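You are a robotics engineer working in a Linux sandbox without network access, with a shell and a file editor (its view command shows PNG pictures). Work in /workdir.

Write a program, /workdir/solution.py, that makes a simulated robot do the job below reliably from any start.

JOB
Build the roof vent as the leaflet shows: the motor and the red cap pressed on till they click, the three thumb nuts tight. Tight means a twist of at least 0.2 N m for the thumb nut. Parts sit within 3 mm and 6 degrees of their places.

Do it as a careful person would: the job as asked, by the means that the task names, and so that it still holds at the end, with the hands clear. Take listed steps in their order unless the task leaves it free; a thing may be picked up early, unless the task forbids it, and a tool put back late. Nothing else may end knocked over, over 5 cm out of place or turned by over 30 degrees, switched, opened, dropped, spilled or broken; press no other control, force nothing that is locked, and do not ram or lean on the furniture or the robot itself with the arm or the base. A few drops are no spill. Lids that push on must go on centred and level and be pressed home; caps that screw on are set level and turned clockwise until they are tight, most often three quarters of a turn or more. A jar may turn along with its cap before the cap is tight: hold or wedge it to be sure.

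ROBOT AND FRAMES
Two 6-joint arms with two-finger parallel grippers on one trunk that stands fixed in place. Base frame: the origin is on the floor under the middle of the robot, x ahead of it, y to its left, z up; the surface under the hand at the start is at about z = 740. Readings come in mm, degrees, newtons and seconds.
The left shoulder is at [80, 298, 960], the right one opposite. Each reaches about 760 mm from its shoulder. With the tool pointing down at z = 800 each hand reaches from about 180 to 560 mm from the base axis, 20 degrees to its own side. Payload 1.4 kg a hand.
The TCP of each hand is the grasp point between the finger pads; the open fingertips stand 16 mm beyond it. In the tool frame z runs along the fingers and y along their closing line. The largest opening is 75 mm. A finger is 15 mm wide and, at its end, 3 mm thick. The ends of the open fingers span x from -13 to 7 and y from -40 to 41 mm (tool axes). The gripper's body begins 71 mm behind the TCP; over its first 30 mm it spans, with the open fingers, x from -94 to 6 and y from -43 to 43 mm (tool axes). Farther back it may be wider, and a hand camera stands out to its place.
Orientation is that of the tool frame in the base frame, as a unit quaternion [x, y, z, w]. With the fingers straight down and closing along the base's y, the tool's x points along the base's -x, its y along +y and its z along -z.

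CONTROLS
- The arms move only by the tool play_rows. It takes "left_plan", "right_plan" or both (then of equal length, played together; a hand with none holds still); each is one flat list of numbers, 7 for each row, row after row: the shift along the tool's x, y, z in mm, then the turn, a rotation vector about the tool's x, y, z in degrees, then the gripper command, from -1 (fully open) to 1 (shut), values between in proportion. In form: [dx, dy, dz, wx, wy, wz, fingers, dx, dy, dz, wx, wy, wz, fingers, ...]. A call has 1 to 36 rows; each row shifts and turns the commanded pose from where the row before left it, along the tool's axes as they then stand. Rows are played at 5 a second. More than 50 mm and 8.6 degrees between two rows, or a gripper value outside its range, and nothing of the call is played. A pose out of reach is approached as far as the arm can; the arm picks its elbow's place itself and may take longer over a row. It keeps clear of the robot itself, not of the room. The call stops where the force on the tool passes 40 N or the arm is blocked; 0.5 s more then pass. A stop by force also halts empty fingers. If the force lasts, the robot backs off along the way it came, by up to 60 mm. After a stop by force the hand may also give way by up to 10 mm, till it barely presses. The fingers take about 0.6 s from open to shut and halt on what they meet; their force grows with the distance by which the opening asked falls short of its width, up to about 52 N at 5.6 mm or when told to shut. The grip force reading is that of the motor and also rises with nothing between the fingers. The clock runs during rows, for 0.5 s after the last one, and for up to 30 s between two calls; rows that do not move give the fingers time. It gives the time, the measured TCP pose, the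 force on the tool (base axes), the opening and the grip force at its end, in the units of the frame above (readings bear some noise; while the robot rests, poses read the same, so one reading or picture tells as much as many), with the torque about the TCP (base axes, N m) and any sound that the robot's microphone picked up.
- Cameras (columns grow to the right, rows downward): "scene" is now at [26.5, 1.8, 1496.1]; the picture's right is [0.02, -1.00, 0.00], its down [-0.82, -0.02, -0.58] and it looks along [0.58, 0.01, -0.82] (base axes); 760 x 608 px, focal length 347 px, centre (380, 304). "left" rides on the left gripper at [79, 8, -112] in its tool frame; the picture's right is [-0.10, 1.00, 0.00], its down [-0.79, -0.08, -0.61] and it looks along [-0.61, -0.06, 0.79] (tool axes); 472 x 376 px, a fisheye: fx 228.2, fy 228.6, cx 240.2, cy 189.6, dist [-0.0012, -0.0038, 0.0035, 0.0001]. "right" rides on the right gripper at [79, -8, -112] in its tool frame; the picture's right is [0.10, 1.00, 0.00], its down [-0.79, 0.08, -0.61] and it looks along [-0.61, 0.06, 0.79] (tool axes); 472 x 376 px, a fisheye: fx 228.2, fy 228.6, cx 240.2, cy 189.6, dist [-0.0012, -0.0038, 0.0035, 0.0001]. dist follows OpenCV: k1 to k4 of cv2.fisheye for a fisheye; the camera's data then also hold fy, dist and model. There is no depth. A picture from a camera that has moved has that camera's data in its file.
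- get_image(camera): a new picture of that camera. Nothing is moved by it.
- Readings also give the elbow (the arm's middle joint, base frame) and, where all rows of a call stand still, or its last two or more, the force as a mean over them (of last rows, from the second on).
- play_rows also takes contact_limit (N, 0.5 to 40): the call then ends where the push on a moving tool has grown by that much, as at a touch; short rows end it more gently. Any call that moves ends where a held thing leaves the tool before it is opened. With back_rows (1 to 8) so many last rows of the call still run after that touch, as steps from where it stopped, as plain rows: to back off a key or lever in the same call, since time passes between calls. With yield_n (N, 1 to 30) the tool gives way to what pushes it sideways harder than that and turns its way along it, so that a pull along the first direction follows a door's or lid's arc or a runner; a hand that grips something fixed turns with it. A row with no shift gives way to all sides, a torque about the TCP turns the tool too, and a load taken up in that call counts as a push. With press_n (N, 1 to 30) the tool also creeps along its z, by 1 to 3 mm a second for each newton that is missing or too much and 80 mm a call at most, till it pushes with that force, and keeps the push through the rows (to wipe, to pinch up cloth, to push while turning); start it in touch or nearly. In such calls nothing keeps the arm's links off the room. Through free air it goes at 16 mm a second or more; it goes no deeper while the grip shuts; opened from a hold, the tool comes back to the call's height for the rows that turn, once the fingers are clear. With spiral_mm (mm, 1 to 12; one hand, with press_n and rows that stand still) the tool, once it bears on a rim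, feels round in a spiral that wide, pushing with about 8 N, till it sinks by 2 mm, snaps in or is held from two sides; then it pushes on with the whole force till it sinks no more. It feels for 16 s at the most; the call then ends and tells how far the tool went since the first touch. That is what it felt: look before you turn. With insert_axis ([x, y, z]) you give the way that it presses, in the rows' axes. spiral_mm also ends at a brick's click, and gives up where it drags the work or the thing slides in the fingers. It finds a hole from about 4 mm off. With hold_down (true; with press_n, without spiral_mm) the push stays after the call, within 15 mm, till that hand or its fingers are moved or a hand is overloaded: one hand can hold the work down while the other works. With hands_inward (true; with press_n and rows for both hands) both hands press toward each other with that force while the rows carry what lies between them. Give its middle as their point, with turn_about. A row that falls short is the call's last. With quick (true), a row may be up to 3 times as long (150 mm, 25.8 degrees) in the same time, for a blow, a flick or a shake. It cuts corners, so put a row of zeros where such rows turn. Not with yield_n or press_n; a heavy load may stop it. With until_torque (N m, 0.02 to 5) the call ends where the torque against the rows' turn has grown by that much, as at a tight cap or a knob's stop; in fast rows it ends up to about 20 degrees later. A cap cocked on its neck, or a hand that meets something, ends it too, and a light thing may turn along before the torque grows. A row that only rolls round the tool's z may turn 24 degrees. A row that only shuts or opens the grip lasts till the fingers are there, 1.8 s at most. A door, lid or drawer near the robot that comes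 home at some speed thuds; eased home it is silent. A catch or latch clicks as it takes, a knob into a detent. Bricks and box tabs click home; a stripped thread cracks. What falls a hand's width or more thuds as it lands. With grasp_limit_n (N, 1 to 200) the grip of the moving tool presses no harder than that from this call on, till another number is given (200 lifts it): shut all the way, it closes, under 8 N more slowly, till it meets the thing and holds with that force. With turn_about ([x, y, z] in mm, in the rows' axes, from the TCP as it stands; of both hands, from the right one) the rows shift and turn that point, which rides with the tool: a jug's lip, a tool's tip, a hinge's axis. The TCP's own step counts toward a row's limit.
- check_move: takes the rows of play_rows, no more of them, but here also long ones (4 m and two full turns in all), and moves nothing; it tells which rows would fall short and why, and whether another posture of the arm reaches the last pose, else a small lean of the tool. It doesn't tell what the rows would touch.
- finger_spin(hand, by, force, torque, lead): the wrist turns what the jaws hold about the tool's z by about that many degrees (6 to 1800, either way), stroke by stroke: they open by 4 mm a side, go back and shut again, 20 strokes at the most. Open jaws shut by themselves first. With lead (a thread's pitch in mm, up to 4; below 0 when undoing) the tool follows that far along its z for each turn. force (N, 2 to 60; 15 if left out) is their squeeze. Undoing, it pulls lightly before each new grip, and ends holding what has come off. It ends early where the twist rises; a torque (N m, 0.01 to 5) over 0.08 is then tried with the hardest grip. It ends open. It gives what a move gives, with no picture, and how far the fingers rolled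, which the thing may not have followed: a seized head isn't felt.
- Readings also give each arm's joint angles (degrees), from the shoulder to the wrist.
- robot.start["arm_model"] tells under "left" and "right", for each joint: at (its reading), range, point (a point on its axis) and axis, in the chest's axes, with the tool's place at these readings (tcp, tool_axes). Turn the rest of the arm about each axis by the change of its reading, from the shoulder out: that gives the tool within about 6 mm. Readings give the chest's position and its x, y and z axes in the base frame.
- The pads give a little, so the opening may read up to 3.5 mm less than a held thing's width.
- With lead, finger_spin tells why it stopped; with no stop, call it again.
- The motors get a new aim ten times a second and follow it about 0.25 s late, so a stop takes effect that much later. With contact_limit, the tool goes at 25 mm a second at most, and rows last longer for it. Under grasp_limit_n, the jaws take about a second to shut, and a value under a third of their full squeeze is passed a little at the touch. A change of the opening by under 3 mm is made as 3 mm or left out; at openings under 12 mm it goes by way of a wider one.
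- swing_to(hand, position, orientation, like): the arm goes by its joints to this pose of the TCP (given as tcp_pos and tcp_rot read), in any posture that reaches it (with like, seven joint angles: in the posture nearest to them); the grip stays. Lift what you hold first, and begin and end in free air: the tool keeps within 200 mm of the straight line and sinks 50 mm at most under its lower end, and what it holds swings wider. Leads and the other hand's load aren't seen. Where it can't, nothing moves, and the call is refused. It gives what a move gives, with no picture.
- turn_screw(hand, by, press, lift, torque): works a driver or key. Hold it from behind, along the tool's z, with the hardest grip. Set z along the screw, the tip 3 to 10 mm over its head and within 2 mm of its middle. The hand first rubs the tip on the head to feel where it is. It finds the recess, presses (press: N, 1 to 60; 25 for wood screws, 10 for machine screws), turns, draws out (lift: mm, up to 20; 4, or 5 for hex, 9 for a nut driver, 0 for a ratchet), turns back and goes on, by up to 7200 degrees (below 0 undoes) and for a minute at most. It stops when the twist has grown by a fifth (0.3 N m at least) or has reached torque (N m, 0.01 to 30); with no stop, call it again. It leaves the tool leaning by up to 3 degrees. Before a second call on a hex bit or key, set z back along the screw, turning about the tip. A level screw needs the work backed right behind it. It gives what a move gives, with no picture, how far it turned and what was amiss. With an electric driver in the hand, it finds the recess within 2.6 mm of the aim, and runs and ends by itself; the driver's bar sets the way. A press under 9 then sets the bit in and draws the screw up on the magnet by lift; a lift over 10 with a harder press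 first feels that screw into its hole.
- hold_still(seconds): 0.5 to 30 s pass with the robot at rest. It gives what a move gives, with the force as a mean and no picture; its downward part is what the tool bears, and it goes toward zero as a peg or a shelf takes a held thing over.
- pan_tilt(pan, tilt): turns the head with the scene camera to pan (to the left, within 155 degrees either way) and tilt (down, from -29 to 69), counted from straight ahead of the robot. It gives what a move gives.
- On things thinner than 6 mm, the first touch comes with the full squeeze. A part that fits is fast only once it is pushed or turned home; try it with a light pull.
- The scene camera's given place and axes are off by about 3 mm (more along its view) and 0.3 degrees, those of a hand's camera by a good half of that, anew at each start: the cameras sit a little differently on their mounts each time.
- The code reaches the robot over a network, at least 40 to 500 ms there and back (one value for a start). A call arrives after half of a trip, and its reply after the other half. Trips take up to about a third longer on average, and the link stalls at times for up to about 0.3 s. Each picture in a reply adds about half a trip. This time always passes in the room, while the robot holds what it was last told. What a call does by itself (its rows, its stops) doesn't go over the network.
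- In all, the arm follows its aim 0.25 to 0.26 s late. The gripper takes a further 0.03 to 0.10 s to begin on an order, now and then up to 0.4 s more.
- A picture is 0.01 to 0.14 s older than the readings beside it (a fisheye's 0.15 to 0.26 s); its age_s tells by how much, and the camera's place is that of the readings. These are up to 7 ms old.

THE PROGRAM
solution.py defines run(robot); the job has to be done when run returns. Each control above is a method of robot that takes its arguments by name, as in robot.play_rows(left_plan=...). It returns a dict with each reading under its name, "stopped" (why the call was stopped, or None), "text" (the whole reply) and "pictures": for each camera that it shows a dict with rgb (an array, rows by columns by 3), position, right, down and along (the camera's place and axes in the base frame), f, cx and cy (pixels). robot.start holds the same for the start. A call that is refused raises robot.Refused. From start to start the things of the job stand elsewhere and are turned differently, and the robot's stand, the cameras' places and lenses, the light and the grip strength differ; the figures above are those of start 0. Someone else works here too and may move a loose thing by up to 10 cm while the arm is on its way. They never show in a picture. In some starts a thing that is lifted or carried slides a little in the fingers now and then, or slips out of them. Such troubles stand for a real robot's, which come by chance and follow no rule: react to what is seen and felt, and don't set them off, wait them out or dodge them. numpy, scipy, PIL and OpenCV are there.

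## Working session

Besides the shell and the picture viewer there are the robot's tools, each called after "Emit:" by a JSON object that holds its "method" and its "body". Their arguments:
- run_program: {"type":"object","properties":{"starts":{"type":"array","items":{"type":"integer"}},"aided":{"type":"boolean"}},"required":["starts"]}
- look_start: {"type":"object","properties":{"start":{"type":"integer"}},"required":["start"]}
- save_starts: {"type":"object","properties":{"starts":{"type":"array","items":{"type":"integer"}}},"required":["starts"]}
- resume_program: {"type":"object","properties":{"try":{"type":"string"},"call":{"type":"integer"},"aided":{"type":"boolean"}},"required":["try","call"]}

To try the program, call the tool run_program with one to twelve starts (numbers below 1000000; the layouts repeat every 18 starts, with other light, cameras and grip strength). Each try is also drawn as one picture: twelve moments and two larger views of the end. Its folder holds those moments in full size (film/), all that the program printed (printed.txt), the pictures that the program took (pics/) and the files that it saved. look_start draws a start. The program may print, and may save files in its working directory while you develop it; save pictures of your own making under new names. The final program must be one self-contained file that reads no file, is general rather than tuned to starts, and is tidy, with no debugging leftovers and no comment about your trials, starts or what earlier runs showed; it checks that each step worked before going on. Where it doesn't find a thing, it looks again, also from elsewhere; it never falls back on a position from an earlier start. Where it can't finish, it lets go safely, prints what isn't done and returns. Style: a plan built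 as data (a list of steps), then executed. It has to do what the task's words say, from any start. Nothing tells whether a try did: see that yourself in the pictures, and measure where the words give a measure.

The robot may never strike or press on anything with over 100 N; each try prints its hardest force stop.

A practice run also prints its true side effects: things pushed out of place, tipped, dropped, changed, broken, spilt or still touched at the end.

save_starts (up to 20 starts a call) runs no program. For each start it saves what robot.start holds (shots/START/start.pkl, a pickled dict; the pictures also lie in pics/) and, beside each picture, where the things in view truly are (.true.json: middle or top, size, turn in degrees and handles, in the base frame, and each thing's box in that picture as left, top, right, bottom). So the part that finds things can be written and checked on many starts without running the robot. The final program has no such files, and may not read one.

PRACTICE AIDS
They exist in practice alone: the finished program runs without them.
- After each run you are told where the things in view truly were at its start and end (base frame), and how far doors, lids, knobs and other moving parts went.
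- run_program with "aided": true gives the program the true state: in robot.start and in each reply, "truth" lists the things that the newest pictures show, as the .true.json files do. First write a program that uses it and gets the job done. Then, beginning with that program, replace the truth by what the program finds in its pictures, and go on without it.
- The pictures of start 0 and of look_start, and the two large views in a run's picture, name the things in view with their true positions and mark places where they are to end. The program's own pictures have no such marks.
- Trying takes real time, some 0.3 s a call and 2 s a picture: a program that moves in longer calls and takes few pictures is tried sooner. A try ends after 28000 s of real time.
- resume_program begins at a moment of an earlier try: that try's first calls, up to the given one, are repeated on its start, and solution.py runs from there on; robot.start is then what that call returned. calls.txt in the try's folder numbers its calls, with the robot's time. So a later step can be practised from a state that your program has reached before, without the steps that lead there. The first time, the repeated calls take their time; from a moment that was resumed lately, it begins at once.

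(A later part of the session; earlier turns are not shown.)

```bash
cd /workdir; cat src/f_bench.py src/c_parts.py
```

```text
# ---------------------------------------------------------------- what is known of the bench

LOOSE = (4, 4, 0, 0, 0, 3)
STANDING = (.7, .7, .3, .5, .5, 0)
GIVE = (1, 1, 2.5, .5, .5, .5)
WHOLE_TABLE = grid((160, 160), (480, 160), 0) + [590, 0, TABLE]
VIEWPOINTS = (-30, 35, 70, 190), (-60, 50, 110, 165), (-5, 45, 60, 165)    # of the vent: heading, lean, distance, height
ELBOW_ROOM = 75
OPEN_HAND = cKDTree(hand_points(75))


class Bench:
    """The things on the table and the two arms: finds, measures and gets about."""

    def __init__(self, robot):
        self.robot = robot
        self.arms = []
        self.arms += [Arm(robot, name, self.arms) for name in ('left', 'right')]
        self.left, self.right = self.arms
        self.vent, self.board = Node(VENT.shape, kind=VENT), Node(BOARD.shape, kind=BOARD)
        self.parts = {name: Node(kind.shape, at, parent=self.board, kind=kind) for name, (kind, at) in ON_BOARD.items()}
        self.parts |= {name: Node(kind.shape, kind=kind) for name, kind in ON_TABLE.items()}
        self.head = Camera()

    def things(self):
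        return [self.vent, self.board, *self.parts.values()]

    def loose(self):
        """The things that stand on the table by themselves."""
        return [thing for thing in self.things()[1:] if thing.parent is None]

    def scene(self):
        return self.things() + [node for arm in self.arms for node in (arm.hand, *arm.fingers)]

    def riders(self, thing):
        return [other for other in self.things() if other.rides_on(thing)]

    def other(self, arm):
        return self.right if arm is self.left else self.left

    # ---- getting about

    def clearance(self, p, R, gap, ignore=()):
        """How far a hand at this pose keeps from the table and from the things."""
        X = hand_points(gap) @ R.T + p
        near = [thing for thing in self.things() if thing not in ignore and norm((thing.pose()[0] - p)[:2]) < thing.kind.radius + 220]
        return min([X[:, 2].min() - TABLE] + [thing.shape.distance(thing.local(X)) for thing in near])

    def aloft(self, arm, p, R):
        """Joint angles for a pose raised till the hand and its load pass over everything; it leans more if it must."""
        load = [] if arm.held is None else [arm.held.shape.vertices @ arm.held.R.T + arm.held.p]
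        X = np.vstack([hand_points(75), *load])
        cruise = max(thing.pose()[0][2] + thing.kind.height for thing in self.riders(self.vent)) + 28
        for extra in range(0, 40, 3):
            turned = R @ rot([0, -extra, 0])
            q = arm.solve(np.r_[p[:2], max(p[2], cruise - (X @ turned[2]).min())], turned)
            if arm.chain.room(q) > 3:
                return q
        raise Trouble(f'the {arm.name} arm cannot reach there')

    def route(self, arm, p, R):
        """Joint waypoints up, across and down to a pose; the arm swings where it is least stretched."""
        if norm((p - arm.hand.p)[:2]) < 25 and norm(rotvec(R @ arm.hand.R.T)) < 12:
            return arm.line(p, R)
        up, over = self.aloft(arm, *arm.hand.pose()), self.aloft(arm, p, R)
        shares = [.2, *[.7] * 5] if over[2] > up[2] else [.8, *[.3] * 5]
        return arm.line(*arm.pose(up)) + [up + shares * (over - up), over] + arm.line(p, R, arm.pose(over))

    def crowded(self, arm, route):
        """Whether this route takes the hand too near the other one."""
        gaps = [self.apart(arm.pose(q), self.other(arm).hand.pose()) for q in arm.course(route, 30)]
        return min(gaps) < min(gaps[0] - 5, ELBOW_ROOM - 10)

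    def travel(self, arm, p, R, opening=None):
        """Takes a hand to a pose; the other hand, if idle and in the way, is parked first."""
        route, other = self.route(arm, p, R), self.other(arm)
        if other.held is None and norm(p - self.berth(arm)) > 1 and self.crowded(arm, route):
            self.park(other)
        arm.move(route, opening=opening)

    @staticmethod
    def apart(one, other):
        """How far apart two hands at these poses are, up to 100 mm."""
        X = (hand_points(75) @ one[1].T + one[0] - other[0]) @ other[1]
        return min(OPEN_HAND.query(X, distance_upper_bound=100)[0].min(), 100)

    @staticmethod
    def berth(arm):
        return np.array([240, 450 * arm.side, 1000])

    def park(self, arm):
        if norm(self.berth(arm) - arm.hand.p) > 30:
            self.travel(arm, self.berth(arm), leaning(20 * arm.side, 0))

    # ---- finding things

    def lookouts(self):
        """Views of the whole table: from the head, with the arms out of the way, and then from each hand."""
        for arm in self.arms:
            self.park(arm)
        for pan, tilt in ((5, 52), (20, 44)):
            self.robot.pan_tilt(pan=pan, tilt=tilt)
            picture = self.robot.get_image(camera='scene')['pictures']['scene']
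            self.head.put(picture['position'], axes_of(picture))
            yield View(picture, self.head)
        for arm in self.arms:
            self.travel(arm, np.array([520, 240 * arm.side, 1000]), leaning(0, 20), 75)
            yield arm.picture()
            self.park(arm)

    def footing(self, thing, X):
        """The height at which a thing would stand at each of these places, and whether it is free to stand there."""
        free = abs(self.vent.local(X)[:, :2]).max(1) > (0 if thing is self.vent else 110)
        if thing.kind is None or thing.kind.radius > 40:
            return X[:, 2], free
        for other in self.things():
            if other.kind is thing.kind and other is not thing:
                free &= norm((X - other.pose()[0])[:, :2], axis=1) > 2 * thing.kind.radius
        return TABLE + BOARD.height * (abs(self.board.local(X)[:, :2]) < [103, 52]).all(1), free

    def rank(self, view, thing, starts, reach, step, blur):
        """Tries the thing round each start (place, yaw); gives the best (score, place, yaw) of each, best first."""
        bodies, shifts, hits = self.riders(thing) or [thing], grid((reach, step), (reach, step), 0, 0, 0, 0), []
        scene = bodies + [finger for arm in self.arms if view.node is arm.camera for finger in arm.fingers]
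        for p, yaw in starts:
            thing.p, thing.R = p, rot_z(yaw)
            level, free = self.footing(thing, p + shifts[:, :3])
            shifts[:, 2] = level - p[2]
            scores = np.where(free, sweep(view, bodies, scene, p, shifts, blur, 2 * blur), -1)
            hits.append((scores.max(), p + shifts[scores.argmax(), :3], yaw))
        return sorted(hits, key=lambda hit: -hit[0])

    def locate(self, view, thing, centres):
        """Sets the thing to its likeliest place within 80 mm of the centres, and tells how well that is borne out.

        The board looks much like the table, so it is found by way of a nut that stands on it.
        """
        period = thing.kind.period or 1
        if thing is self.board:
            spots = [nut.p for nut in self.riders(thing) if nut.kind is NUT]
            seeds = self.rank(view, Node(NUT.shape), [(centre + BOARD.height * UP, 0) for centre in centres], 80, 5, 1.5)[:2]
            starts = [(p - rot_z(yaw) @ spot, yaw) for _, p, _ in seeds for spot in spots for yaw in range(0, 360, 8)]
            starts.append((np.r_[thing.p[:2], TABLE], heading(thing.R[:, 0])))
        else:
            yaws, coarse = (-16, 0, 16) if 1 < period < 60 else (0,), (8, 2.5) if thing.kind.radius > 40 else (4, 1.2)
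            seeds = self.rank(view, thing, itertools.product(centres, yaws), 80, *coarse)[:3]
            starts = [(p, yaw) for _, p, _ in seeds for yaw in np.arange(-(period // 2), period / 2, 4)]
        best = self.rank(view, thing, starts, 8, 2.5, 1.5)[:3]
        score, thing.p, yaw = self.rank(view, thing, [(p, yaw + turn) for _, p, yaw in best for turn in (-4, -2, 0, 2, 4)], 6, 1.5, 1)[0]
        thing.R = rot_z(yaw)
        Fit([view], self.riders(thing), self.riders(thing), {thing: LOOSE}, (2, 1.5))
        if thing is self.vent:
            view.balance(thing.world(ring(88, FLANGE)))
        return score

    def find(self, things, *areas):
        """Finds these things in these areas or anywhere on the table, from one lookout after another."""
        for view in self.lookouts():
            for centres in (*areas, WHOLE_TABLE):
                things = [thing for thing in things if self.locate(view, thing, centres) < .5 * thing.kind.clarity]
                if not things:
                    return
        raise Lost(f'the {things[0].kind.name} is nowhere to be seen')

    def search(self, part):
        """Finds a lost part again: on the board, which may have been moved, or by itself."""
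        around = lambda thing: box((-70, 70), (-70, 70), (TABLE,)) + thing.pose()[0] * [1, 1, 0]
        place = part.p if part.parent is self.board else None
        if place is not None:
            self.find([self.board], around(self.board))
        part.attach(None)
        self.find([part], around(part))
        if place is not None and norm((self.board.local(part.p) - place)[:2]) < 10:
            part.parent, part.p, part.R = self.board, place, EYE3

    # ---- measuring with the hand cameras

    def measure(self, views, free, guesses=({},), touching=None, reaches=(6, 4, 2.5, 1.5, 1.5)):
        """Fits the hands that took these views, and the free things, to them and to the vent.

        A guess gives nodes the poses to start from; a later guess counts only if it fits clearly
        better than the first. What a touching hand shows is not learnt: the arm gives under load.
        """
        arms = [arm for arm in self.arms if any(view.node is arm.camera for view in views)]
        bodies = [thing for thing in self.things() if any(thing.rides_on(node) for node in (self.vent, *free))]
        origins = {arm.hand: arm.pose(arm.q) for arm in arms if arm is not touching}
        free = free | {arm.hand: np.hstack([arm.doubt(), np.diag(GIVE)]) if arm is touching else arm.doubt() for arm in arms}
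        first = {node: (node.p, node.R) for node in free}

        def attempt(guess, reaches):
            for node, pose in (first | guess).items():
                node.p, node.R = pose
            return Fit(views, bodies, self.scene(), free, reaches, origins)

        fits = [attempt(guess, reaches) for guess in guesses]
        if fits[0].count[self.vent] > 60 and max(fit.share[self.vent] for fit in fits) < .75:
            fits.append(attempt({}, (14, 10, 8, *reaches)))
        fit = max(fits, key=lambda fit: fit.merit + 4 * (fit is fits[0]))
        for node, pose in fit.poses.items():
            node.p, node.R = pose
        for arm in arms:
            if arm is not touching:
                arm.learn(fit.spread[arm.hand])
        return fit

    def overlook(self, arm, az, lean, distance, height):
        """Takes a hand to a viewpoint of the vent; the right hand's is the mirror image of the left one's."""
        self.travel(arm, self.vent.p - distance * flat(az * arm.side) + height * UP, leaning(az * arm.side, lean))

    def calibrate(self, arm):
        """Learns where the camera sits on the hand, and where the hand truly is, from views of the vent."""
        for k, viewpoint in enumerate(VIEWPOINTS):
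            self.overlook(arm, *viewpoint)
            view = arm.picture()
            if k == 0:
                Fit([view], arm.fingers, [arm.hand, *arm.fingers], {arm.camera: (2, 2, 2, .15, .15, .15)}, (8, 6, 4, 3, 2, 1.5))
                for blur, reach, step in ((3.5, 8, 1), (2, 1.5, .5)):
                    eye, axes = arm.camera.pose()
                    guesses = grid(0, 0, 0, (reach, step), (reach, step), (min(reach, 6), 2 * step))
                    guesses[:, 3:] = guesses[:, 3:] @ axes.T
                    turn = rot(-guesses[sweep(view, self.things(), self.scene(), eye, guesses, blur, 9).argmax(), 3:])
                    arm.hand.put(eye + turn @ (arm.hand.p - eye), turn @ arm.hand.R)
            if self.measure([view], {}, reaches=(8, 6, 4, 3, 2, 1.5, 1.5)).share[self.vent] < .5:
                raise Trouble(f'the {arm.name} camera does not find the vent')
            if k == 0:
                view.balance(self.vent.world(ring(88, FLANGE)))

    def prepare(self):
        self.find([self.vent, *self.loose()])
        self.calibrate(self.right)
        self.park(self.right)
        self.calibrate(self.left)

    def find_holes(self, views, dome):
        """Sets the dome's turn by its holes, which are dark spots on a circle; tells whether they showed."""
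        turns, darkness = np.arange(0, 360, .25), 0
        X = dome.world([[STUD_CIRCLE * flat(turn + beside) + DOME_BRIM * UP for turn in turns] for beside in (0, -4.5, 4.5)])
        for view in views:
            uv, eye = view.pixels(X), view.node.pose()[0]
            seen = view.shows(uv).ravel()
            for other in self.scene():
                seen &= ~other.shape.hides(other.local(X.reshape(-1, 3) + 3 * UP), other.local(eye), -1, 2 * (other is not dome))
            spot, *sides = np.log(sample(cv2.GaussianBlur(view.image, (0, 0), .7).sum(2) + 10, uv))
            darkness += (seen.reshape(3, -1).all(0) * (np.min(sides, 0) - spot)).clip(0, .5).reshape(3, -1).sum(0)
        darkness = gaussian_filter1d(darkness, 4, mode='wrap')
        if darkness.max() > .55:
            dome.R = dome.R @ rot_z(wrap(turns[darkness.argmax()], STUD_SPACING))
        return darkness.max() > .55

    def spot(self, arm, part, reach, least):
        """Measures a part that stands under the hand, within reach of its place; it is lost if too little of it shows."""
        view, thing = arm.picture(), self.board if part.parent is self.board else part
        free, guesses = {part: STANDING}, [{}]
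        if thing.parent is None:
            pose, yaw = thing.pose(), heading(thing.R[:, 0])
            _, p, _ = self.rank(view, thing, [(thing.p, yaw)], reach, 2.5, 2)[0]
            turns = range(-6, 7, 2) if thing is self.board else grid((thing.kind.period / 2, 2))[:, 0]
            _, p, yaw = self.rank(view, thing, [(p, yaw + turn) for turn in turns], 3, 1.5, 1.2)[0]
            thing.p, thing.R = pose
            free[thing], guesses = LOOSE, [{}, {thing: (p, rot_z(yaw))}]
        if self.measure([view], free, guesses).share[part] < least * part.kind.clarity:
            raise Lost(f'the {part.kind.name} is not where it was')
        if part.kind is DOME:
            self.find_holes([view], part)
# ---------------------------------------------------------------- the kit and the hand

HOLDER_TOP, FLANGE, COLLAR_TOP, SHAFT_TOP, STUD_TOP = 32.0, 54.6, 65.2, 97.5, 116.8
STUD_CIRCLE, STUD_SPACING = 77.1, 120
STUDS = [STUD_CIRCLE * flat(k * STUD_SPACING) for k in range(3)]
DOME_BRIM = 23.7        # height of its holes


def vent_shape():
    """The given base: plinth, flange, collar, motor holder and studs. Its x points to the far stud."""
    vent = Shape().loop(box((-106.4, 106.4), (-106.4, 106.4), (51.2,))[[0, 2, 3, 1]], COOL)
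    vent.loop(ring(99, FLANGE), LIGHT, (-1, -.4)).loop(ring(99, FLANGE), LIGHT, (0, 1)).loop(ring(54.7, COLLAR_TOP), DARK)
    vent.loop(ring(21.4, HOLDER_TOP), LIGHT, (-1, .3)).loop(ring(15.8, HOLDER_TOP), DARK)
    vent.tube(55.7, 0, 64.9).tube(57.7, 40, 64.7).tube(98, 40, 54).tube(17, 0, 31.5).tube(20.3, 0, 31.5)
    for k in range(4):
        vent.solid(box((70, 105.4), (-105.4, 105.4), (0, 50.9)) @ rot_z(90 * k))
    for stud in STUDS:
        vent.lathe([(2.7, FLANGE), (2.7, STUD_TOP - .8), (1.9, STUD_TOP)], ANY, stud[:2])
    return vent


def motor_shape():
    motor = Shape().lathe([(14.8, 0), (15.8, 1), (15.8, 42.7), (14.3, 44.2)], STEEL).lathe([(6, 44), (6, 46.2)], GOLD)
    motor.lathe([(2.5, 45.4), (2.5, 82.2), (1.7, 83)], ANY)
    return motor.loop(ring(15.8, 16), ANY, (.4, 1), 0).loop(ring(15.8, 34.5), ANY, (.4, 1), 0)


def wheel_shape():
    wheel = Shape().lathe([(14.8, 0), (14.8, 22.8)], BLUE).loop(ring(14.8, 22.8), LIGHT, (0, 1)).loop(ring(2.8, 22.8), DARK)
    blade = np.vstack([box((14,), (-4.5, 4.5), (-.7, .7)), box((48.2,), (-15.3, 15.3), (-.7, .7))]) @ rot([-22.8, 0, 0]) + 5.8 * UP
    for k in range(7):
        wheel.solid(blade @ rot_z(k * 360 / 7), BLUE)
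    return wheel


def cap_shape():
    return Shape(gloss=14).lathe([(9.15, 0), (9.15, 12.3), (7.6, 15), (4, 16.9), (.5, 17.4)], RED)


def screen_shape():
    screen = Shape().loop(ring(61.8, 47.5), DARK, (-1, -.2)).flanks(61.3, 2, 45, DARK)
    screen.loop(ring(61.8, 0), DARK, (0, .6)).loop(ring(61.8, 0), DARK, (.6, 1), GROUND)
    return screen.loop(ring(59, 0), LIGHT, (-1, -.3)).loop(ring(59, 47.5), LIGHT, (.3, 1)).tube(60.5, 0, 47.5)


def sleeve_shape():
    return Shape().lathe([(6.7, 0), (6.7, 48.7)], GREY).loop(ring(3.1, 48.7), DARK)


def dome_shape():
    dome = Shape().lathe([(105, 0), (105, 4.3), (95.9, 22.4), (77, DOME_BRIM), (25, 32)], WHITE)
    return dome.lathe([(16.1, 31), (16.1, 53.8), (14.6, 55.3)], WHITE)


def nut_shape():
    nut = Shape(gloss=13).lathe([(13.3, 4.8), (13.3, 13.3), (12.7, 14)], GOLD)
    return nut.lathe([(7.6, 0), (7.6, 5.5)], GOLD).loop(ring(2.9, 14), DARK).brow(13.1, 14.3, GOLD)


@dataclass(eq=False)
class Kind:
    """A kind of thing. Its frame has its origin in the middle of its foot and z along its axis."""
    name: str
    shape: Shape
    radius: float
    height: float
    period: float = 0       # the range of turns in which it is looked for (0: it is round)
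    width: float = 0        # between the jaws
    grip: float = 0         # height of the TCP over its foot
    ahead: float = 0        # how far the pinched spot lies ahead of the TCP
    aside: float = 0        # how far its axis lies beside the jaws
    squeeze: float = 40     # N
    weight: float = 0       # N
    clarity: float = 1      # how well its edges show, beside those of a plain thing

    def pinched(self, gap):
        """Whether shut jaws with this gap hold it."""
        return max(self.width - 4.5, .6) < gap < self.width + 2.5


VENT = Kind('vent base', vent_shape(), 150, STUD_TOP, 48, clarity=.8)
BOARD = Kind('parts board', Shape().solid(box((-102.7, 102.7), (-51.5, 51.5), (2, 12.1)), ANY), 115, 12, 360, clarity=.5)
MOTOR = Kind('motor', motor_shape(), 16, 83, width=32, grip=42, ahead=2, squeeze=50, weight=1.3, clarity=.5)
WHEEL = Kind('fan wheel', wheel_shape(), 50, 23, 360 / 7, width=29.6, grip=27, ahead=4, clarity=.6)
CAP = Kind('red cap', cap_shape(), 9, 17.4, width=18, grip=18.5, ahead=4)
SCREEN = Kind('fly screen', screen_shape(), 62, 47.5, width=3, grip=42, aside=60.4)
SLEEVE = Kind('sleeve', sleeve_shape(), 6.7, 48.7, width=13.4, grip=44)
DOME = Kind('dome', dome_shape(), 105, 55.3, width=32.2, grip=52, ahead=2, squeeze=50, weight=1.3)
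NUT = Kind('thumb nut', nut_shape(), 13.5, 14, width=26.5, grip=20, ahead=4)

# What the parts board holds, and where on it.
ON_BOARD = {'motor': (MOTOR, (-77, 24, 4)), 'cap': (CAP, (-77, -32, 12)),
            **{f'sleeve {k}': (SLEEVE, (75 - 50 * k, 28, 12)) for k in range(3)},
            **{f'nut {k}': (NUT, (75 - 50 * k, -28, 12)) for k in range(3)}}
ON_TABLE = {'wheel': WHEEL, 'screen': SCREEN, 'dome': DOME}


def finger_shape(side):
    tip = [(6, 0, 16), (-2, 0, 16), (6, 2.6, 16), (-2, 2.6, 16), (6, 0, -30), (-42, 0, -30), (6, 13, -30), (-42, 5, -30)]
    root = [(7.5, -1, -25), (-40, -1, -25), (7.5, 16, -25), (-40, 8, -25), *box((7.5, -94), (-1, 28), (-70,))]
    return Shape().solid(np.array(tip) * [1, side, 1], DARK).solid(np.array(root) * [1, side, 1])


FINGERS = {side: finger_shape(side) for side in (1, -1)}
PALM = Shape().solid(box((-94, 6), (-43, 43), (-101, -68))).solid(box((-74, -14), (-30, 30), (-220, -100)))
FINGER_POINTS = {side: shape.cloud(6) for side, shape in FINGERS.items()}
BODY_POINTS = np.vstack([PALM.cloud(12), Shape().solid(box((74, 103), (-22, 22), (-138, -108))).cloud(8),
                         Shape().solid(box((-14, 80), (-14, 14), (-160, -128))).cloud(10)])


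def hand_points(gap):
    """Points all over a hand and its camera, in the tool's axes."""
    return np.vstack([BODY_POINTS] + [points + [0, side * gap / 2, 0] for side, points in FINGER_POINTS.items()])
```

```bash
cd /workdir; cat src/g_skills.py src/h_plan.py
```

```text
# ---------------------------------------------------------------- handling the parts

PITCH = 1.0
TIGHT = .22     # N m


@dataclass
class Grip:
    """How a hand stands to an upright part: its heading and lean, and to which side the part's axis lies."""
    az: float
    lean: float
    side: int = 1

    def pose(self, kind, foot):
        offset = kind.grip * UP - kind.ahead * flat(self.az) - self.side * kind.aside * flat(self.az + 90)
        return foot + offset, leaning(self.az, self.lean)


class Fitter(Bench):
    """Picks parts up, brings them to their seats and makes them fast."""

    def __init__(self, robot):
        super().__init__(robot)
        self.source = None      # where the held part was taken from, and at which heading of the hand
        self.goal = None        # the grip with which it goes to its seat
        self.gripped_axis = UP  # its axis as the jaws took it, in the tool's axes
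        self.brought = False    # whether the present step's part has been at the vent

    def place(self, step, height):
        return self.vent.world([*step.axis[:2], height])

    def offset(self, step):
        """How far the step's part is beside its axis, and the height of its foot."""
        foot = self.vent.local(self.parts[step.part].pose()[0])
        return norm(foot[:2] - step.axis[:2]), foot[2]

    def height(self, step):
        return self.offset(step)[1]

    def entered(self, step):
        aside, height = self.offset(step)
        return aside < 3.5 and height < step.mouth - step.entry

    def is_set(self, step):
        """Whether the part was let go at the vent and last seen home; for a nut, on its stud."""
        aside, height = self.offset(step)
        if self.parts[step.part].parent is not self.vent or aside > 4:
            return False
        if step.fastening == 'snap' and not any(arm.clicked for arm in self.arms):
            return False
        return height < (step.mouth + 1 if step.fastening == 'thread' else step.seat + 3.5)

    def holder(self):
        return next((arm for arm in self.arms if arm.held is not None), None)

    # ---- choosing grips

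    def merit(self, arm, part, foot, grip, rise, gap):
        """How well a grip suits a part whose foot is at this place, and up to rise above it."""
        p, R = grip.pose(part.kind, foot)
        qs = [arm.solve(p + height * UP, R) for height in (0, rise)]
        room = min(map(arm.chain.room, qs))
        if room < 3:
            return -99
        clear, stretched = self.clearance(p, R, gap, [part]), max(65 - min(q[2] for q in qs), 0)
        return min(room, 12) + 3 * min(clear, 4) + .5 * min(clear, 14) - .3 * stretched - .06 * abs(qs[0][4] - 90)

    def choose_stroke(self, arm, step):
        """The best stroke for turning a nut: its merit, and the grips at which it begins and ends."""
        nut, foot, strokes = self.parts[step.part], self.place(step, step.seat), [(-99, None, None)]
        natural = heading(foot - arm.chain.points[0])

        def ease(grip):
            p, R = grip.pose(NUT, foot)
            room = min(arm.room(p, R), arm.room(p + 6 * UP, R), 12)
            return room / 6 if room > 3 and self.clearance(p, R, 40, [nut]) > 1.5 else 0

        for lean in (36, 40, 44, 48, 50, 52, 53, 54, 56, 58):
            grips = [Grip(natural + turn, lean) for turn in range(48, -49, -3)]
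            for fits, run in itertools.groupby(zip(map(ease, grips), grips), lambda rated: rated[0] > 0):
                eases, run = zip(*run)
                if fits and len(run) > 6:
                    strokes.append((sum(eases) - .2 * abs(lean - 45), run[0], run[-1]))
        return max(strokes, key=lambda stroke: stroke[0])

    def choose_grips(self, arm, step):
        """The best pair of grips with one lean: its merit, the grip at the part's place and that at its seat."""
        part, seat, options = self.parts[step.part], self.place(step, step.seat), [(-99, None, None)]
        kind, natural, leans = part.kind, heading(seat - arm.chain.points[0]), range(22, 65, 3)
        rate = lambda grip: (self.merit(arm, part, seat, grip, step.mouth - step.seat + 15, kind.width + 12), grip)
        if kind is NUT:
            stroke, first, last = self.choose_stroke(arm, step)
            leans = [first.lean] if first else []
        for lean, side in itertools.product(leans, (1, -1) if kind.aside else (1,)):
            grips = [Grip(heading(part.pose()[0] - arm.chain.points[0]) + turn, lean, side) for turn in range(-48, 49, 12)]
            picks = [(self.merit(arm, part, part.pose()[0], grip, 40, kind.width + 22), grip) for grip in grips]
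            if kind is DOME:
                turn = self.misturn(part)
                pairs = [(pick, rate(Grip(natural + wrap(pick[1].az + turn - natural, STUD_SPACING), lean))) for pick in picks]
            elif kind is NUT:
                pairs = itertools.product(picks, [(min(stroke, 30), Grip(min(first.az - 16, last.az + 56), lean))])
            else:
                pairs = itertools.product(picks, [rate(Grip(natural + turn, lean, side)) for turn in range(-48, 49, 12)])
            options += [(min(a[0], b[0]) + .3 * max(a[0], b[0]) - .12 * abs(lean - 35), a[1], b[1]) for a, b in pairs]
        return max(options, key=lambda option: option[0])

    def best(self, choose, step, arms):
        """The arm with the best choice, and that choice; the first of the arms is taken unless it is clearly worse."""
        merit, *choice = choose(arms[0], step)
        arm = arms[0]
        if merit < 25 and len(arms) > 1:
            rival, *its_choice = choose(arms[1], step)
            if rival > merit + 8:
                arm, merit, choice = arms[1], rival, its_choice
        if merit < -20:
            raise Trouble(f'no hand reaches both the {self.parts[step.part].kind.name} and its seat')
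        return arm, *choice

    def misturn(self, dome):
        """How far the dome has to turn for its holes to meet the studs."""
        return wrap(heading(self.vent.R[:, 0]) - heading(dome.pose()[1][:, 0]), STUD_SPACING)

    # ---- picking up and letting go

    def fetch(self, step):
        part = self.parts[step.part]
        kind, on_left = part.kind, self.vent.local(part.pose()[0])[1] > -100
        arm, grip, self.goal = self.best(self.choose_grips, step, self.arms if on_left else self.arms[::-1])
        p, R = grip.pose(kind, part.pose()[0])
        self.travel(arm, *arm.pose(self.aloft(arm, p - 25 * flat(grip.az), R)), 75)
        self.spot(arm, part, 40, .55)
        arm, grip, self.goal = self.best(self.choose_grips, step, [arm])
        for back, height, opening in ((10, 30, 75), (0, 3, kind.width + 26)):
            p, R = grip.pose(kind, part.pose()[0])
            arm.go(p + height * UP - back * flat(grip.az), R, 25 if back else 15, opening=opening)
            self.spot(arm, part, 12, .3)
        arm.trim(*grip.pose(kind, part.pose()[0]), tolerance=1.5)
        arm.jaws(0, kind.squeeze, 7)
        if not kind.pinched(arm.gap):
            arm.jaws(kind.width + 26)
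            raise Lost(f'the jaws missed the {kind.name}')
        self.source = part.pose()[0], part.parent, grip.az
        part.attach(arm.hand)
        arm.held, self.gripped_axis, self.brought = part, part.R[:, 2], False
        if not kind.aside:
            part.p[1] = 0       # the jaws centre it
        arm.lift(25)
        return arm

    def release(self, arm, parent):
        part, arm.held = arm.held, None
        part.attach(parent)
        arm.jaws(part.kind.width + 12)
        if part.kind is not NUT:
            arm.lift(35, back=8)

    def put_back(self, arm):
        """Sets the held part down where it was taken from."""
        foot, parent, az = self.source
        self.travel(arm, *self.bringing(arm, foot + 12 * UP, wrap(az - facing(arm.hand.R))))
        arm.trim(*self.bringing(arm, foot + 10 * UP), arm.held.pose()[0])
        arm.lift(-12, touch=True)
        self.release(arm, parent)

    # ---- bringing a part to its seat

    def watch(self, arm, step):
        """Brings the other hand's camera to look from the side at the spot where a hand will set its part."""
        watcher, az, target, options = self.other(arm), facing(arm.hand.R), self.place(step, step.mouth + 10), []
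        poses = [self.bringing(arm, self.place(step, height)) for height in (step.seat, step.mouth, step.mouth + 25)]
        offsets = [(stud - target) * [1, 1, 0] for stud in self.vent.world(STUDS)]
        best_turn = 60 if arm.held.kind is NUT else 90
        for turn, lean, distance in itertools.product(range(48, 137, 8), (35, 45), range(130, 260, 15)):
            way = flat(az + turn * arm.side)
            p, R = target - distance * way + 75 * UP, leaning(az + turn * arm.side, lean)
            room = watcher.room(p, R)
            if room > 3:
                open_view = min([28] + [abs(np.cross(way, d)[2]) for d in offsets if d @ way < -20])
                options.append((min(room, 10) - .12 * abs(turn - best_turn) + .3 * open_view - .1 * distance + .1 * lean, p, R))
        for _, p, R in sorted(options, key=lambda option: -option[0]):
            if all(self.apart(pose, (p, R)) > ELBOW_ROOM for pose in poses) and self.clearance(p, R, 75) > 15:
                with contextlib.suppress(Trouble):
                    route = self.route(watcher, p, R)
                    if not self.crowded(watcher, route):
                        break
        else:
            raise Trouble('the other hand finds no place to look from')
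        watcher.move(route, opening=75)

    def bringing(self, arm, foot, spin=0):
        """The hand's pose that has the held part upright with its foot at this place, turned by spin."""
        p, R = arm.held.pose()
        turn = rot_z(spin) @ onto(R[:, 2])
        return foot + turn @ (arm.hand.p - p), turn @ arm.hand.R

    def sight(self, arm, touching=False):
        """Measures the held part against the vent with both hands' cameras.

        It may have slid in the fingers; and where it touches, the hand is higher than it reads.
        """
        part, (p, R) = arm.held, arm.hand.pose()
        views, guesses = [arm.picture(), self.other(arm).picture()], [{}]
        part.R = onto(part.R[:, 2], self.gripped_axis) @ part.R
        if touching:
            guesses += [{arm.hand: (p + give * UP, R)} for give in (3, 6)]
        else:
            slides = grid((12, 2), 0, (12, 2), 0, (15, 5), 0)
            sizes = norm(slides * [1, 1, 1, .4, .4, .4], axis=1)
            moves = np.hstack([slides[:, :3] @ R.T, slides[:, 3:] @ R.T])
            scores = sum(sweep(view, [part], self.scene(), p, moves, 1.5, 5) for view in views) - .005 * sizes
            if scores.max() > scores[sizes < 3].max() + .05:
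                slide = slides[scores.argmax()]
                guesses.append({part: (rot(slide[3:]) @ part.p + slide[:3], rot(slide[3:]) @ part.R)})
        tilt = 1.2 if part.kind.height > 20 else .3     # a short part's tilt does not show
        shown = self.measure(views, {part: (1.5, .8, 1.5, tilt, tilt, tilt)}, guesses, arm if touching else None).share[part] > .3 * part.kind.clarity
        if shown and not touching:
            if norm(np.cross(part.R[:, 2], self.gripped_axis)) > np.radians(4):
                self.gripped_axis = part.R[:, 2]
            if part.kind is DOME:
                self.find_holes(views, part)
        return shown

    def present(self, arm, step):
        """Carries the held part to just over its place, with the other hand looking on."""
        over, self.brought = self.place(step, max(step.mouth + 18, 72)), True
        self.travel(arm, *self.bringing(arm, over, wrap(self.goal.az - facing(arm.hand.R))))
        self.watch(arm, step)
        if not self.sight(arm):
            raise Trouble(f'the {arm.held.kind.name} does not show in the fingers')

    def align(self, arm, foot, tolerance=1.2):
        """Sets the held part upright with its foot at this place, looking again after each correction."""
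        part, keyed = arm.held, arm.held.kind is DOME
        for _ in range(4):
            p, R = self.bringing(arm, foot, self.misturn(part) if keyed else 0)
            if norm(p - arm.hand.p) > 12 or norm(rotvec(R @ arm.hand.R.T)) > 5:
                arm.go(p + 3 * UP, R)
            arm.trim(p, R, part.pose()[0], tolerance, (1, 1, .4, .6, .6, 1.3 if keyed else .2))
            before = part.pose()[0]
            self.sight(arm)
            moved, off = (norm((part.pose()[0] - place)[:2]) for place in (before, foot))
            if moved < tolerance and off < 1.5 * tolerance and not (keyed and abs(self.misturn(part)) > 1.2):
                break

    def enter(self, arm, step):
        """Gets the held part's foot past the mouth of its place; if it will not go in, tries a little to each side."""
        for ahead, aside in ((0, 0), (0, 0), (2, 0), (-2, 0), (0, 2), (0, -2)):
            shift = rot_z(facing(arm.hand.R)) @ [ahead, aside, 0]
            self.align(arm, self.place(step, step.mouth + 3) - 3 * arm.drift() + shift)
            arm.dip(self.height(step) - step.mouth + 3)
            arm.wiggle()
            if self.sight(arm, touching=True) and self.entered(step):
                return
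            arm.lift(step.mouth + 7 - self.height(step), touch=True)
        raise Trouble(f'the {arm.held.kind.name} does not go in')

    def lower(self, arm, step):
        arm.lift(step.seat - 2 - self.height(step), touch=True)
        if self.height(step) > step.seat + 4:
            arm.wiggle(4)

    # ---- the ways of making a part fast

    def slide(self, arm, step):
        """Takes the part as far down as the fingers have room; it slides the rest of the way by itself."""
        arm.lift(step.seat + 7 - self.height(step), touch=True)

    def rest(self, arm, step):
        self.lower(arm, step)
        arm.push(4)

    def snap(self, arm, step):
        self.lower(arm, step)
        for force in (12, 17, 22):
            if not arm.clicked:
                arm.push(force)
        if not arm.clicked:
            arm.play([arm.q] * 3, touch=True, press_n=28, insert_axis=(-UP @ arm.hand.R).tolist())
        if not arm.clicked:
            raise Trouble(f'the {arm.held.kind.name} does not click')

    def thread(self, arm, step):
        foot, (p, R) = arm.held.pose()[0], arm.hand.pose()
        angle = wrap(self.best(self.choose_stroke, step, [arm])[2].az - facing(R))
        turns = [rot_z(share * angle) for share in np.linspace(0, 1, 16)[1:]]
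        qs = arm.course(arm.path((foot + turn @ (p - foot), turn @ R) for turn in turns), 20)
        arm.play(arm.chase(qs, 3), touch=True)

    def inspect(self, step):
        """Looks with both hands' cameras whether the part is on its axis, and how high; tells whether it shows there."""
        part, views = self.parts[step.part], [arm.picture() for arm in self.arms]
        height = step.mouth - 2.5 if step.fastening == 'thread' else step.seat + .5
        part.attach(self.vent)
        part.p, part.R = np.array([*step.axis[:2], height]), onto(part.R[:, 2]) @ part.R
        span = (step.mouth - step.seat) / 2
        moves = grid(0, 0, (span + 3, 1.5), 0, 0, (part.kind.period / 2, 4)) + (step.seat + span - height) * np.eye(6)[2]
        best = moves[sum(sweep(view, [part], self.scene(), part.pose()[0], moves, 1.3, 5) for view in views).argmax()]
        fit = self.measure(views, {part: (1, 1, 1.5, 1.5, 1.5, 2)}, [{}, {part: (part.p + best[:3], rot(best[3:]) @ part.R)}])
        return fit.share[part] > .35 * part.kind.clarity and self.offset(step)[0] < 4

    def install(self, step):
        arm = self.holder() or self.fetch(step)
        if not self.entered(step):
            self.present(arm, step)
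            self.enter(arm, step)
        getattr(self, step.fastening)(arm, step)
        self.release(arm, self.vent)
        if not self.inspect(step):
            raise Lost(f'the {self.parts[step.part].kind.name} does not show at its seat')
        if not self.is_set(step):
            raise Trouble(f'the {self.parts[step.part].kind.name} is not home')

    # ---- screwing a nut down

    def round_nut(self, arm, nut, start, end, lean):
        """Joint angles that take the hand round the nut from one heading to another, a row each."""
        n = int(abs(end - start) / 7.5) + 1
        shares = np.r_[0, (np.arange(n) + .5) / n, 1]
        return np.array(arm.path(Grip(start + (end - start) * share, lean).pose(NUT, nut.pose()[0]) for share in shares))

    def swing_round(self, arm, nut, grip):
        """Takes the open hand round the nut to a grip, and measures the nut's height from there unless the knob hides it."""
        qs = self.round_nut(arm, nut, facing(arm.hand.R), grip.az, grip.lean)
        arm.play([arm.q, *arm.chase(qs), qs[-1]], [NUT.width + 12] * (len(qs) + 3))
        fit = self.measure([arm.picture()], {nut: (0, 0, .7, 0, 0, 0)})
        if fit.count[nut] > 15 and fit.share[nut] < .2:
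            raise Lost('the nut does not show on its stud')

    def screw_down(self, step):
        """Turns the nut, stroke by stroke, till it is down and twice in a row stops the hand with the twist asked for."""
        nut = self.parts[step.part]
        arm, first, last = self.best(self.choose_stroke, step, sorted(self.arms, key=lambda arm: norm(arm.hand.p - nut.pose()[0])))
        self.park(self.other(arm))
        if norm(arm.hand.p - nut.pose()[0]) > 30:
            self.travel(arm, *last.pose(NUT, nut.pose()[0]), NUT.width + 12)
        nut.p, nut.R = np.array([*step.axis[:2], nut.p[2]]), EYE3
        drop, due, stops = PITCH * (first.az - last.az) / 360, nut.p[2], 0
        while stops < 2:
            if due < step.seat - 4:
                raise Trouble('the nut does not come tight')
            self.swing_round(arm, nut, first)
            arm.trim(*first.pose(NUT, nut.pose()[0]), tolerance=3, weights=(.8, .8, 1, .3, .3, .1), tries=3)
            forth = arm.chase(self.round_nut(arm, nut, first.az, last.az, first.lean), 1)
            shut = NUT.width - 5.2 - 1.5 * (due < step.seat - 1.5)
            stopped = arm.play([arm.q, *forth], [shut] * (len(forth) + 1), touch=True, until_torque=TIGHT)
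            stops = stops + 1 if 'torque' in (stopped or '') and nut.p[2] < step.seat + 2 else 0
            due, nut.p[2] = due - drop, max(nut.p[2] - drop, step.seat)
        self.swing_round(arm, nut, Grip(last.az + 12, last.lean))
        if nut.p[2] > step.seat + 1.5:
            raise Trouble('the nut binds before it is down')
        arm.lift(25, back=6)

    # ---- whole steps

    def recover(self, step, trouble, again):
        """Gets ready for another go at a step. A part that keeps giving trouble in the fingers is set down, to be taken anew."""
        arm = self.holder()
        if arm is not None:
            if again:
                self.put_back(arm)
            return
        for arm in self.arms:
            if arm.gap < 60:
                arm.jaws(min(arm.gap + 12, 75))
        if self.brought:
            for arm in sorted(self.arms, key=lambda arm: norm(arm.hand.p - self.vent.p)):
                self.overlook(arm, *VIEWPOINTS[1])
            if self.inspect(step):
                return
        if self.brought or isinstance(trouble, Lost):
            self.search(self.parts[step.part])

    def carry_out(self, step):
        """Does a step; after a mishap it sets things right and tries again, a few times."""
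        mishap = None
        self.brought = self.left.clicked = self.right.clicked = False
        for attempt in range(6):
            try:
                if mishap:
                    print(f'{step.part}: {mishap}; trying again')
                    self.recover(step, mishap, attempt % 2 == 0)
                if not self.is_set(step):
                    self.install(step)
                if step.fastening == 'thread':
                    self.screw_down(step)
                return
            except (Trouble, self.robot.Refused) as trouble:
                mishap = trouble
        raise mishap

    def withdraw(self):
        """Sets down what is still held, and takes the hands away."""
        for arm in sorted(self.arms, key=lambda arm: arm.held is not None):
            with contextlib.suppress(Trouble, self.robot.Refused):
                if arm.held is not None:
                    self.put_back(arm)
            with contextlib.suppress(Trouble, self.robot.Refused):
                if arm.held is None:
                    arm.jaws(max(arm.opening, min(arm.gap + 12, 75)))
                    self.park(arm)


# ---------------------------------------------------------------- the plan

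@dataclass(eq=False)
class Step:
    """Which part goes where on the vent base, and how it is made fast. Heights are its foot's, over the table."""
    part: str
    axis: np.ndarray
    mouth: float            # where it first meets what takes it
    seat: float             # where it is home
    fastening: str          # 'rest', 'slide', 'snap' or 'thread'
    entry: float = 3.5      # how far below the mouth it has surely gone in


def build_plan():
    middle = np.zeros(3)
    return [Step('motor', middle, HOLDER_TOP, 14.5, 'snap'),
            Step('wheel', middle, SHAFT_TOP, 61.5, 'rest'),
            Step('cap', middle, SHAFT_TOP, 85.5, 'snap'),
            Step('screen', middle, COLLAR_TOP, 55, 'rest'),
            *[Step(f'sleeve {k}', stud, STUD_TOP, 55, 'slide') for k, stud in enumerate(STUDS)],
            Step('dome', middle, STUD_TOP - 22, 85.3, 'rest'),
            *[Step(f'nut {k}', stud, STUD_TOP + 2, 110.3, 'thread', entry=1.4) for k, stud in enumerate(STUDS)]]


def run(robot):
    fitter, plan = Fitter(robot), build_plan()
    try:
        fitter.prepare()
        while plan:
            fitter.carry_out(plan[0])
            plan.pop(0)
        print('The roof vent is built.')
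    except (Trouble, robot.Refused) as trouble:
        print(f'Stopped: {trouble}. Not done: {", ".join(step.part for step in plan)}.')
    fitter.withdraw()
```

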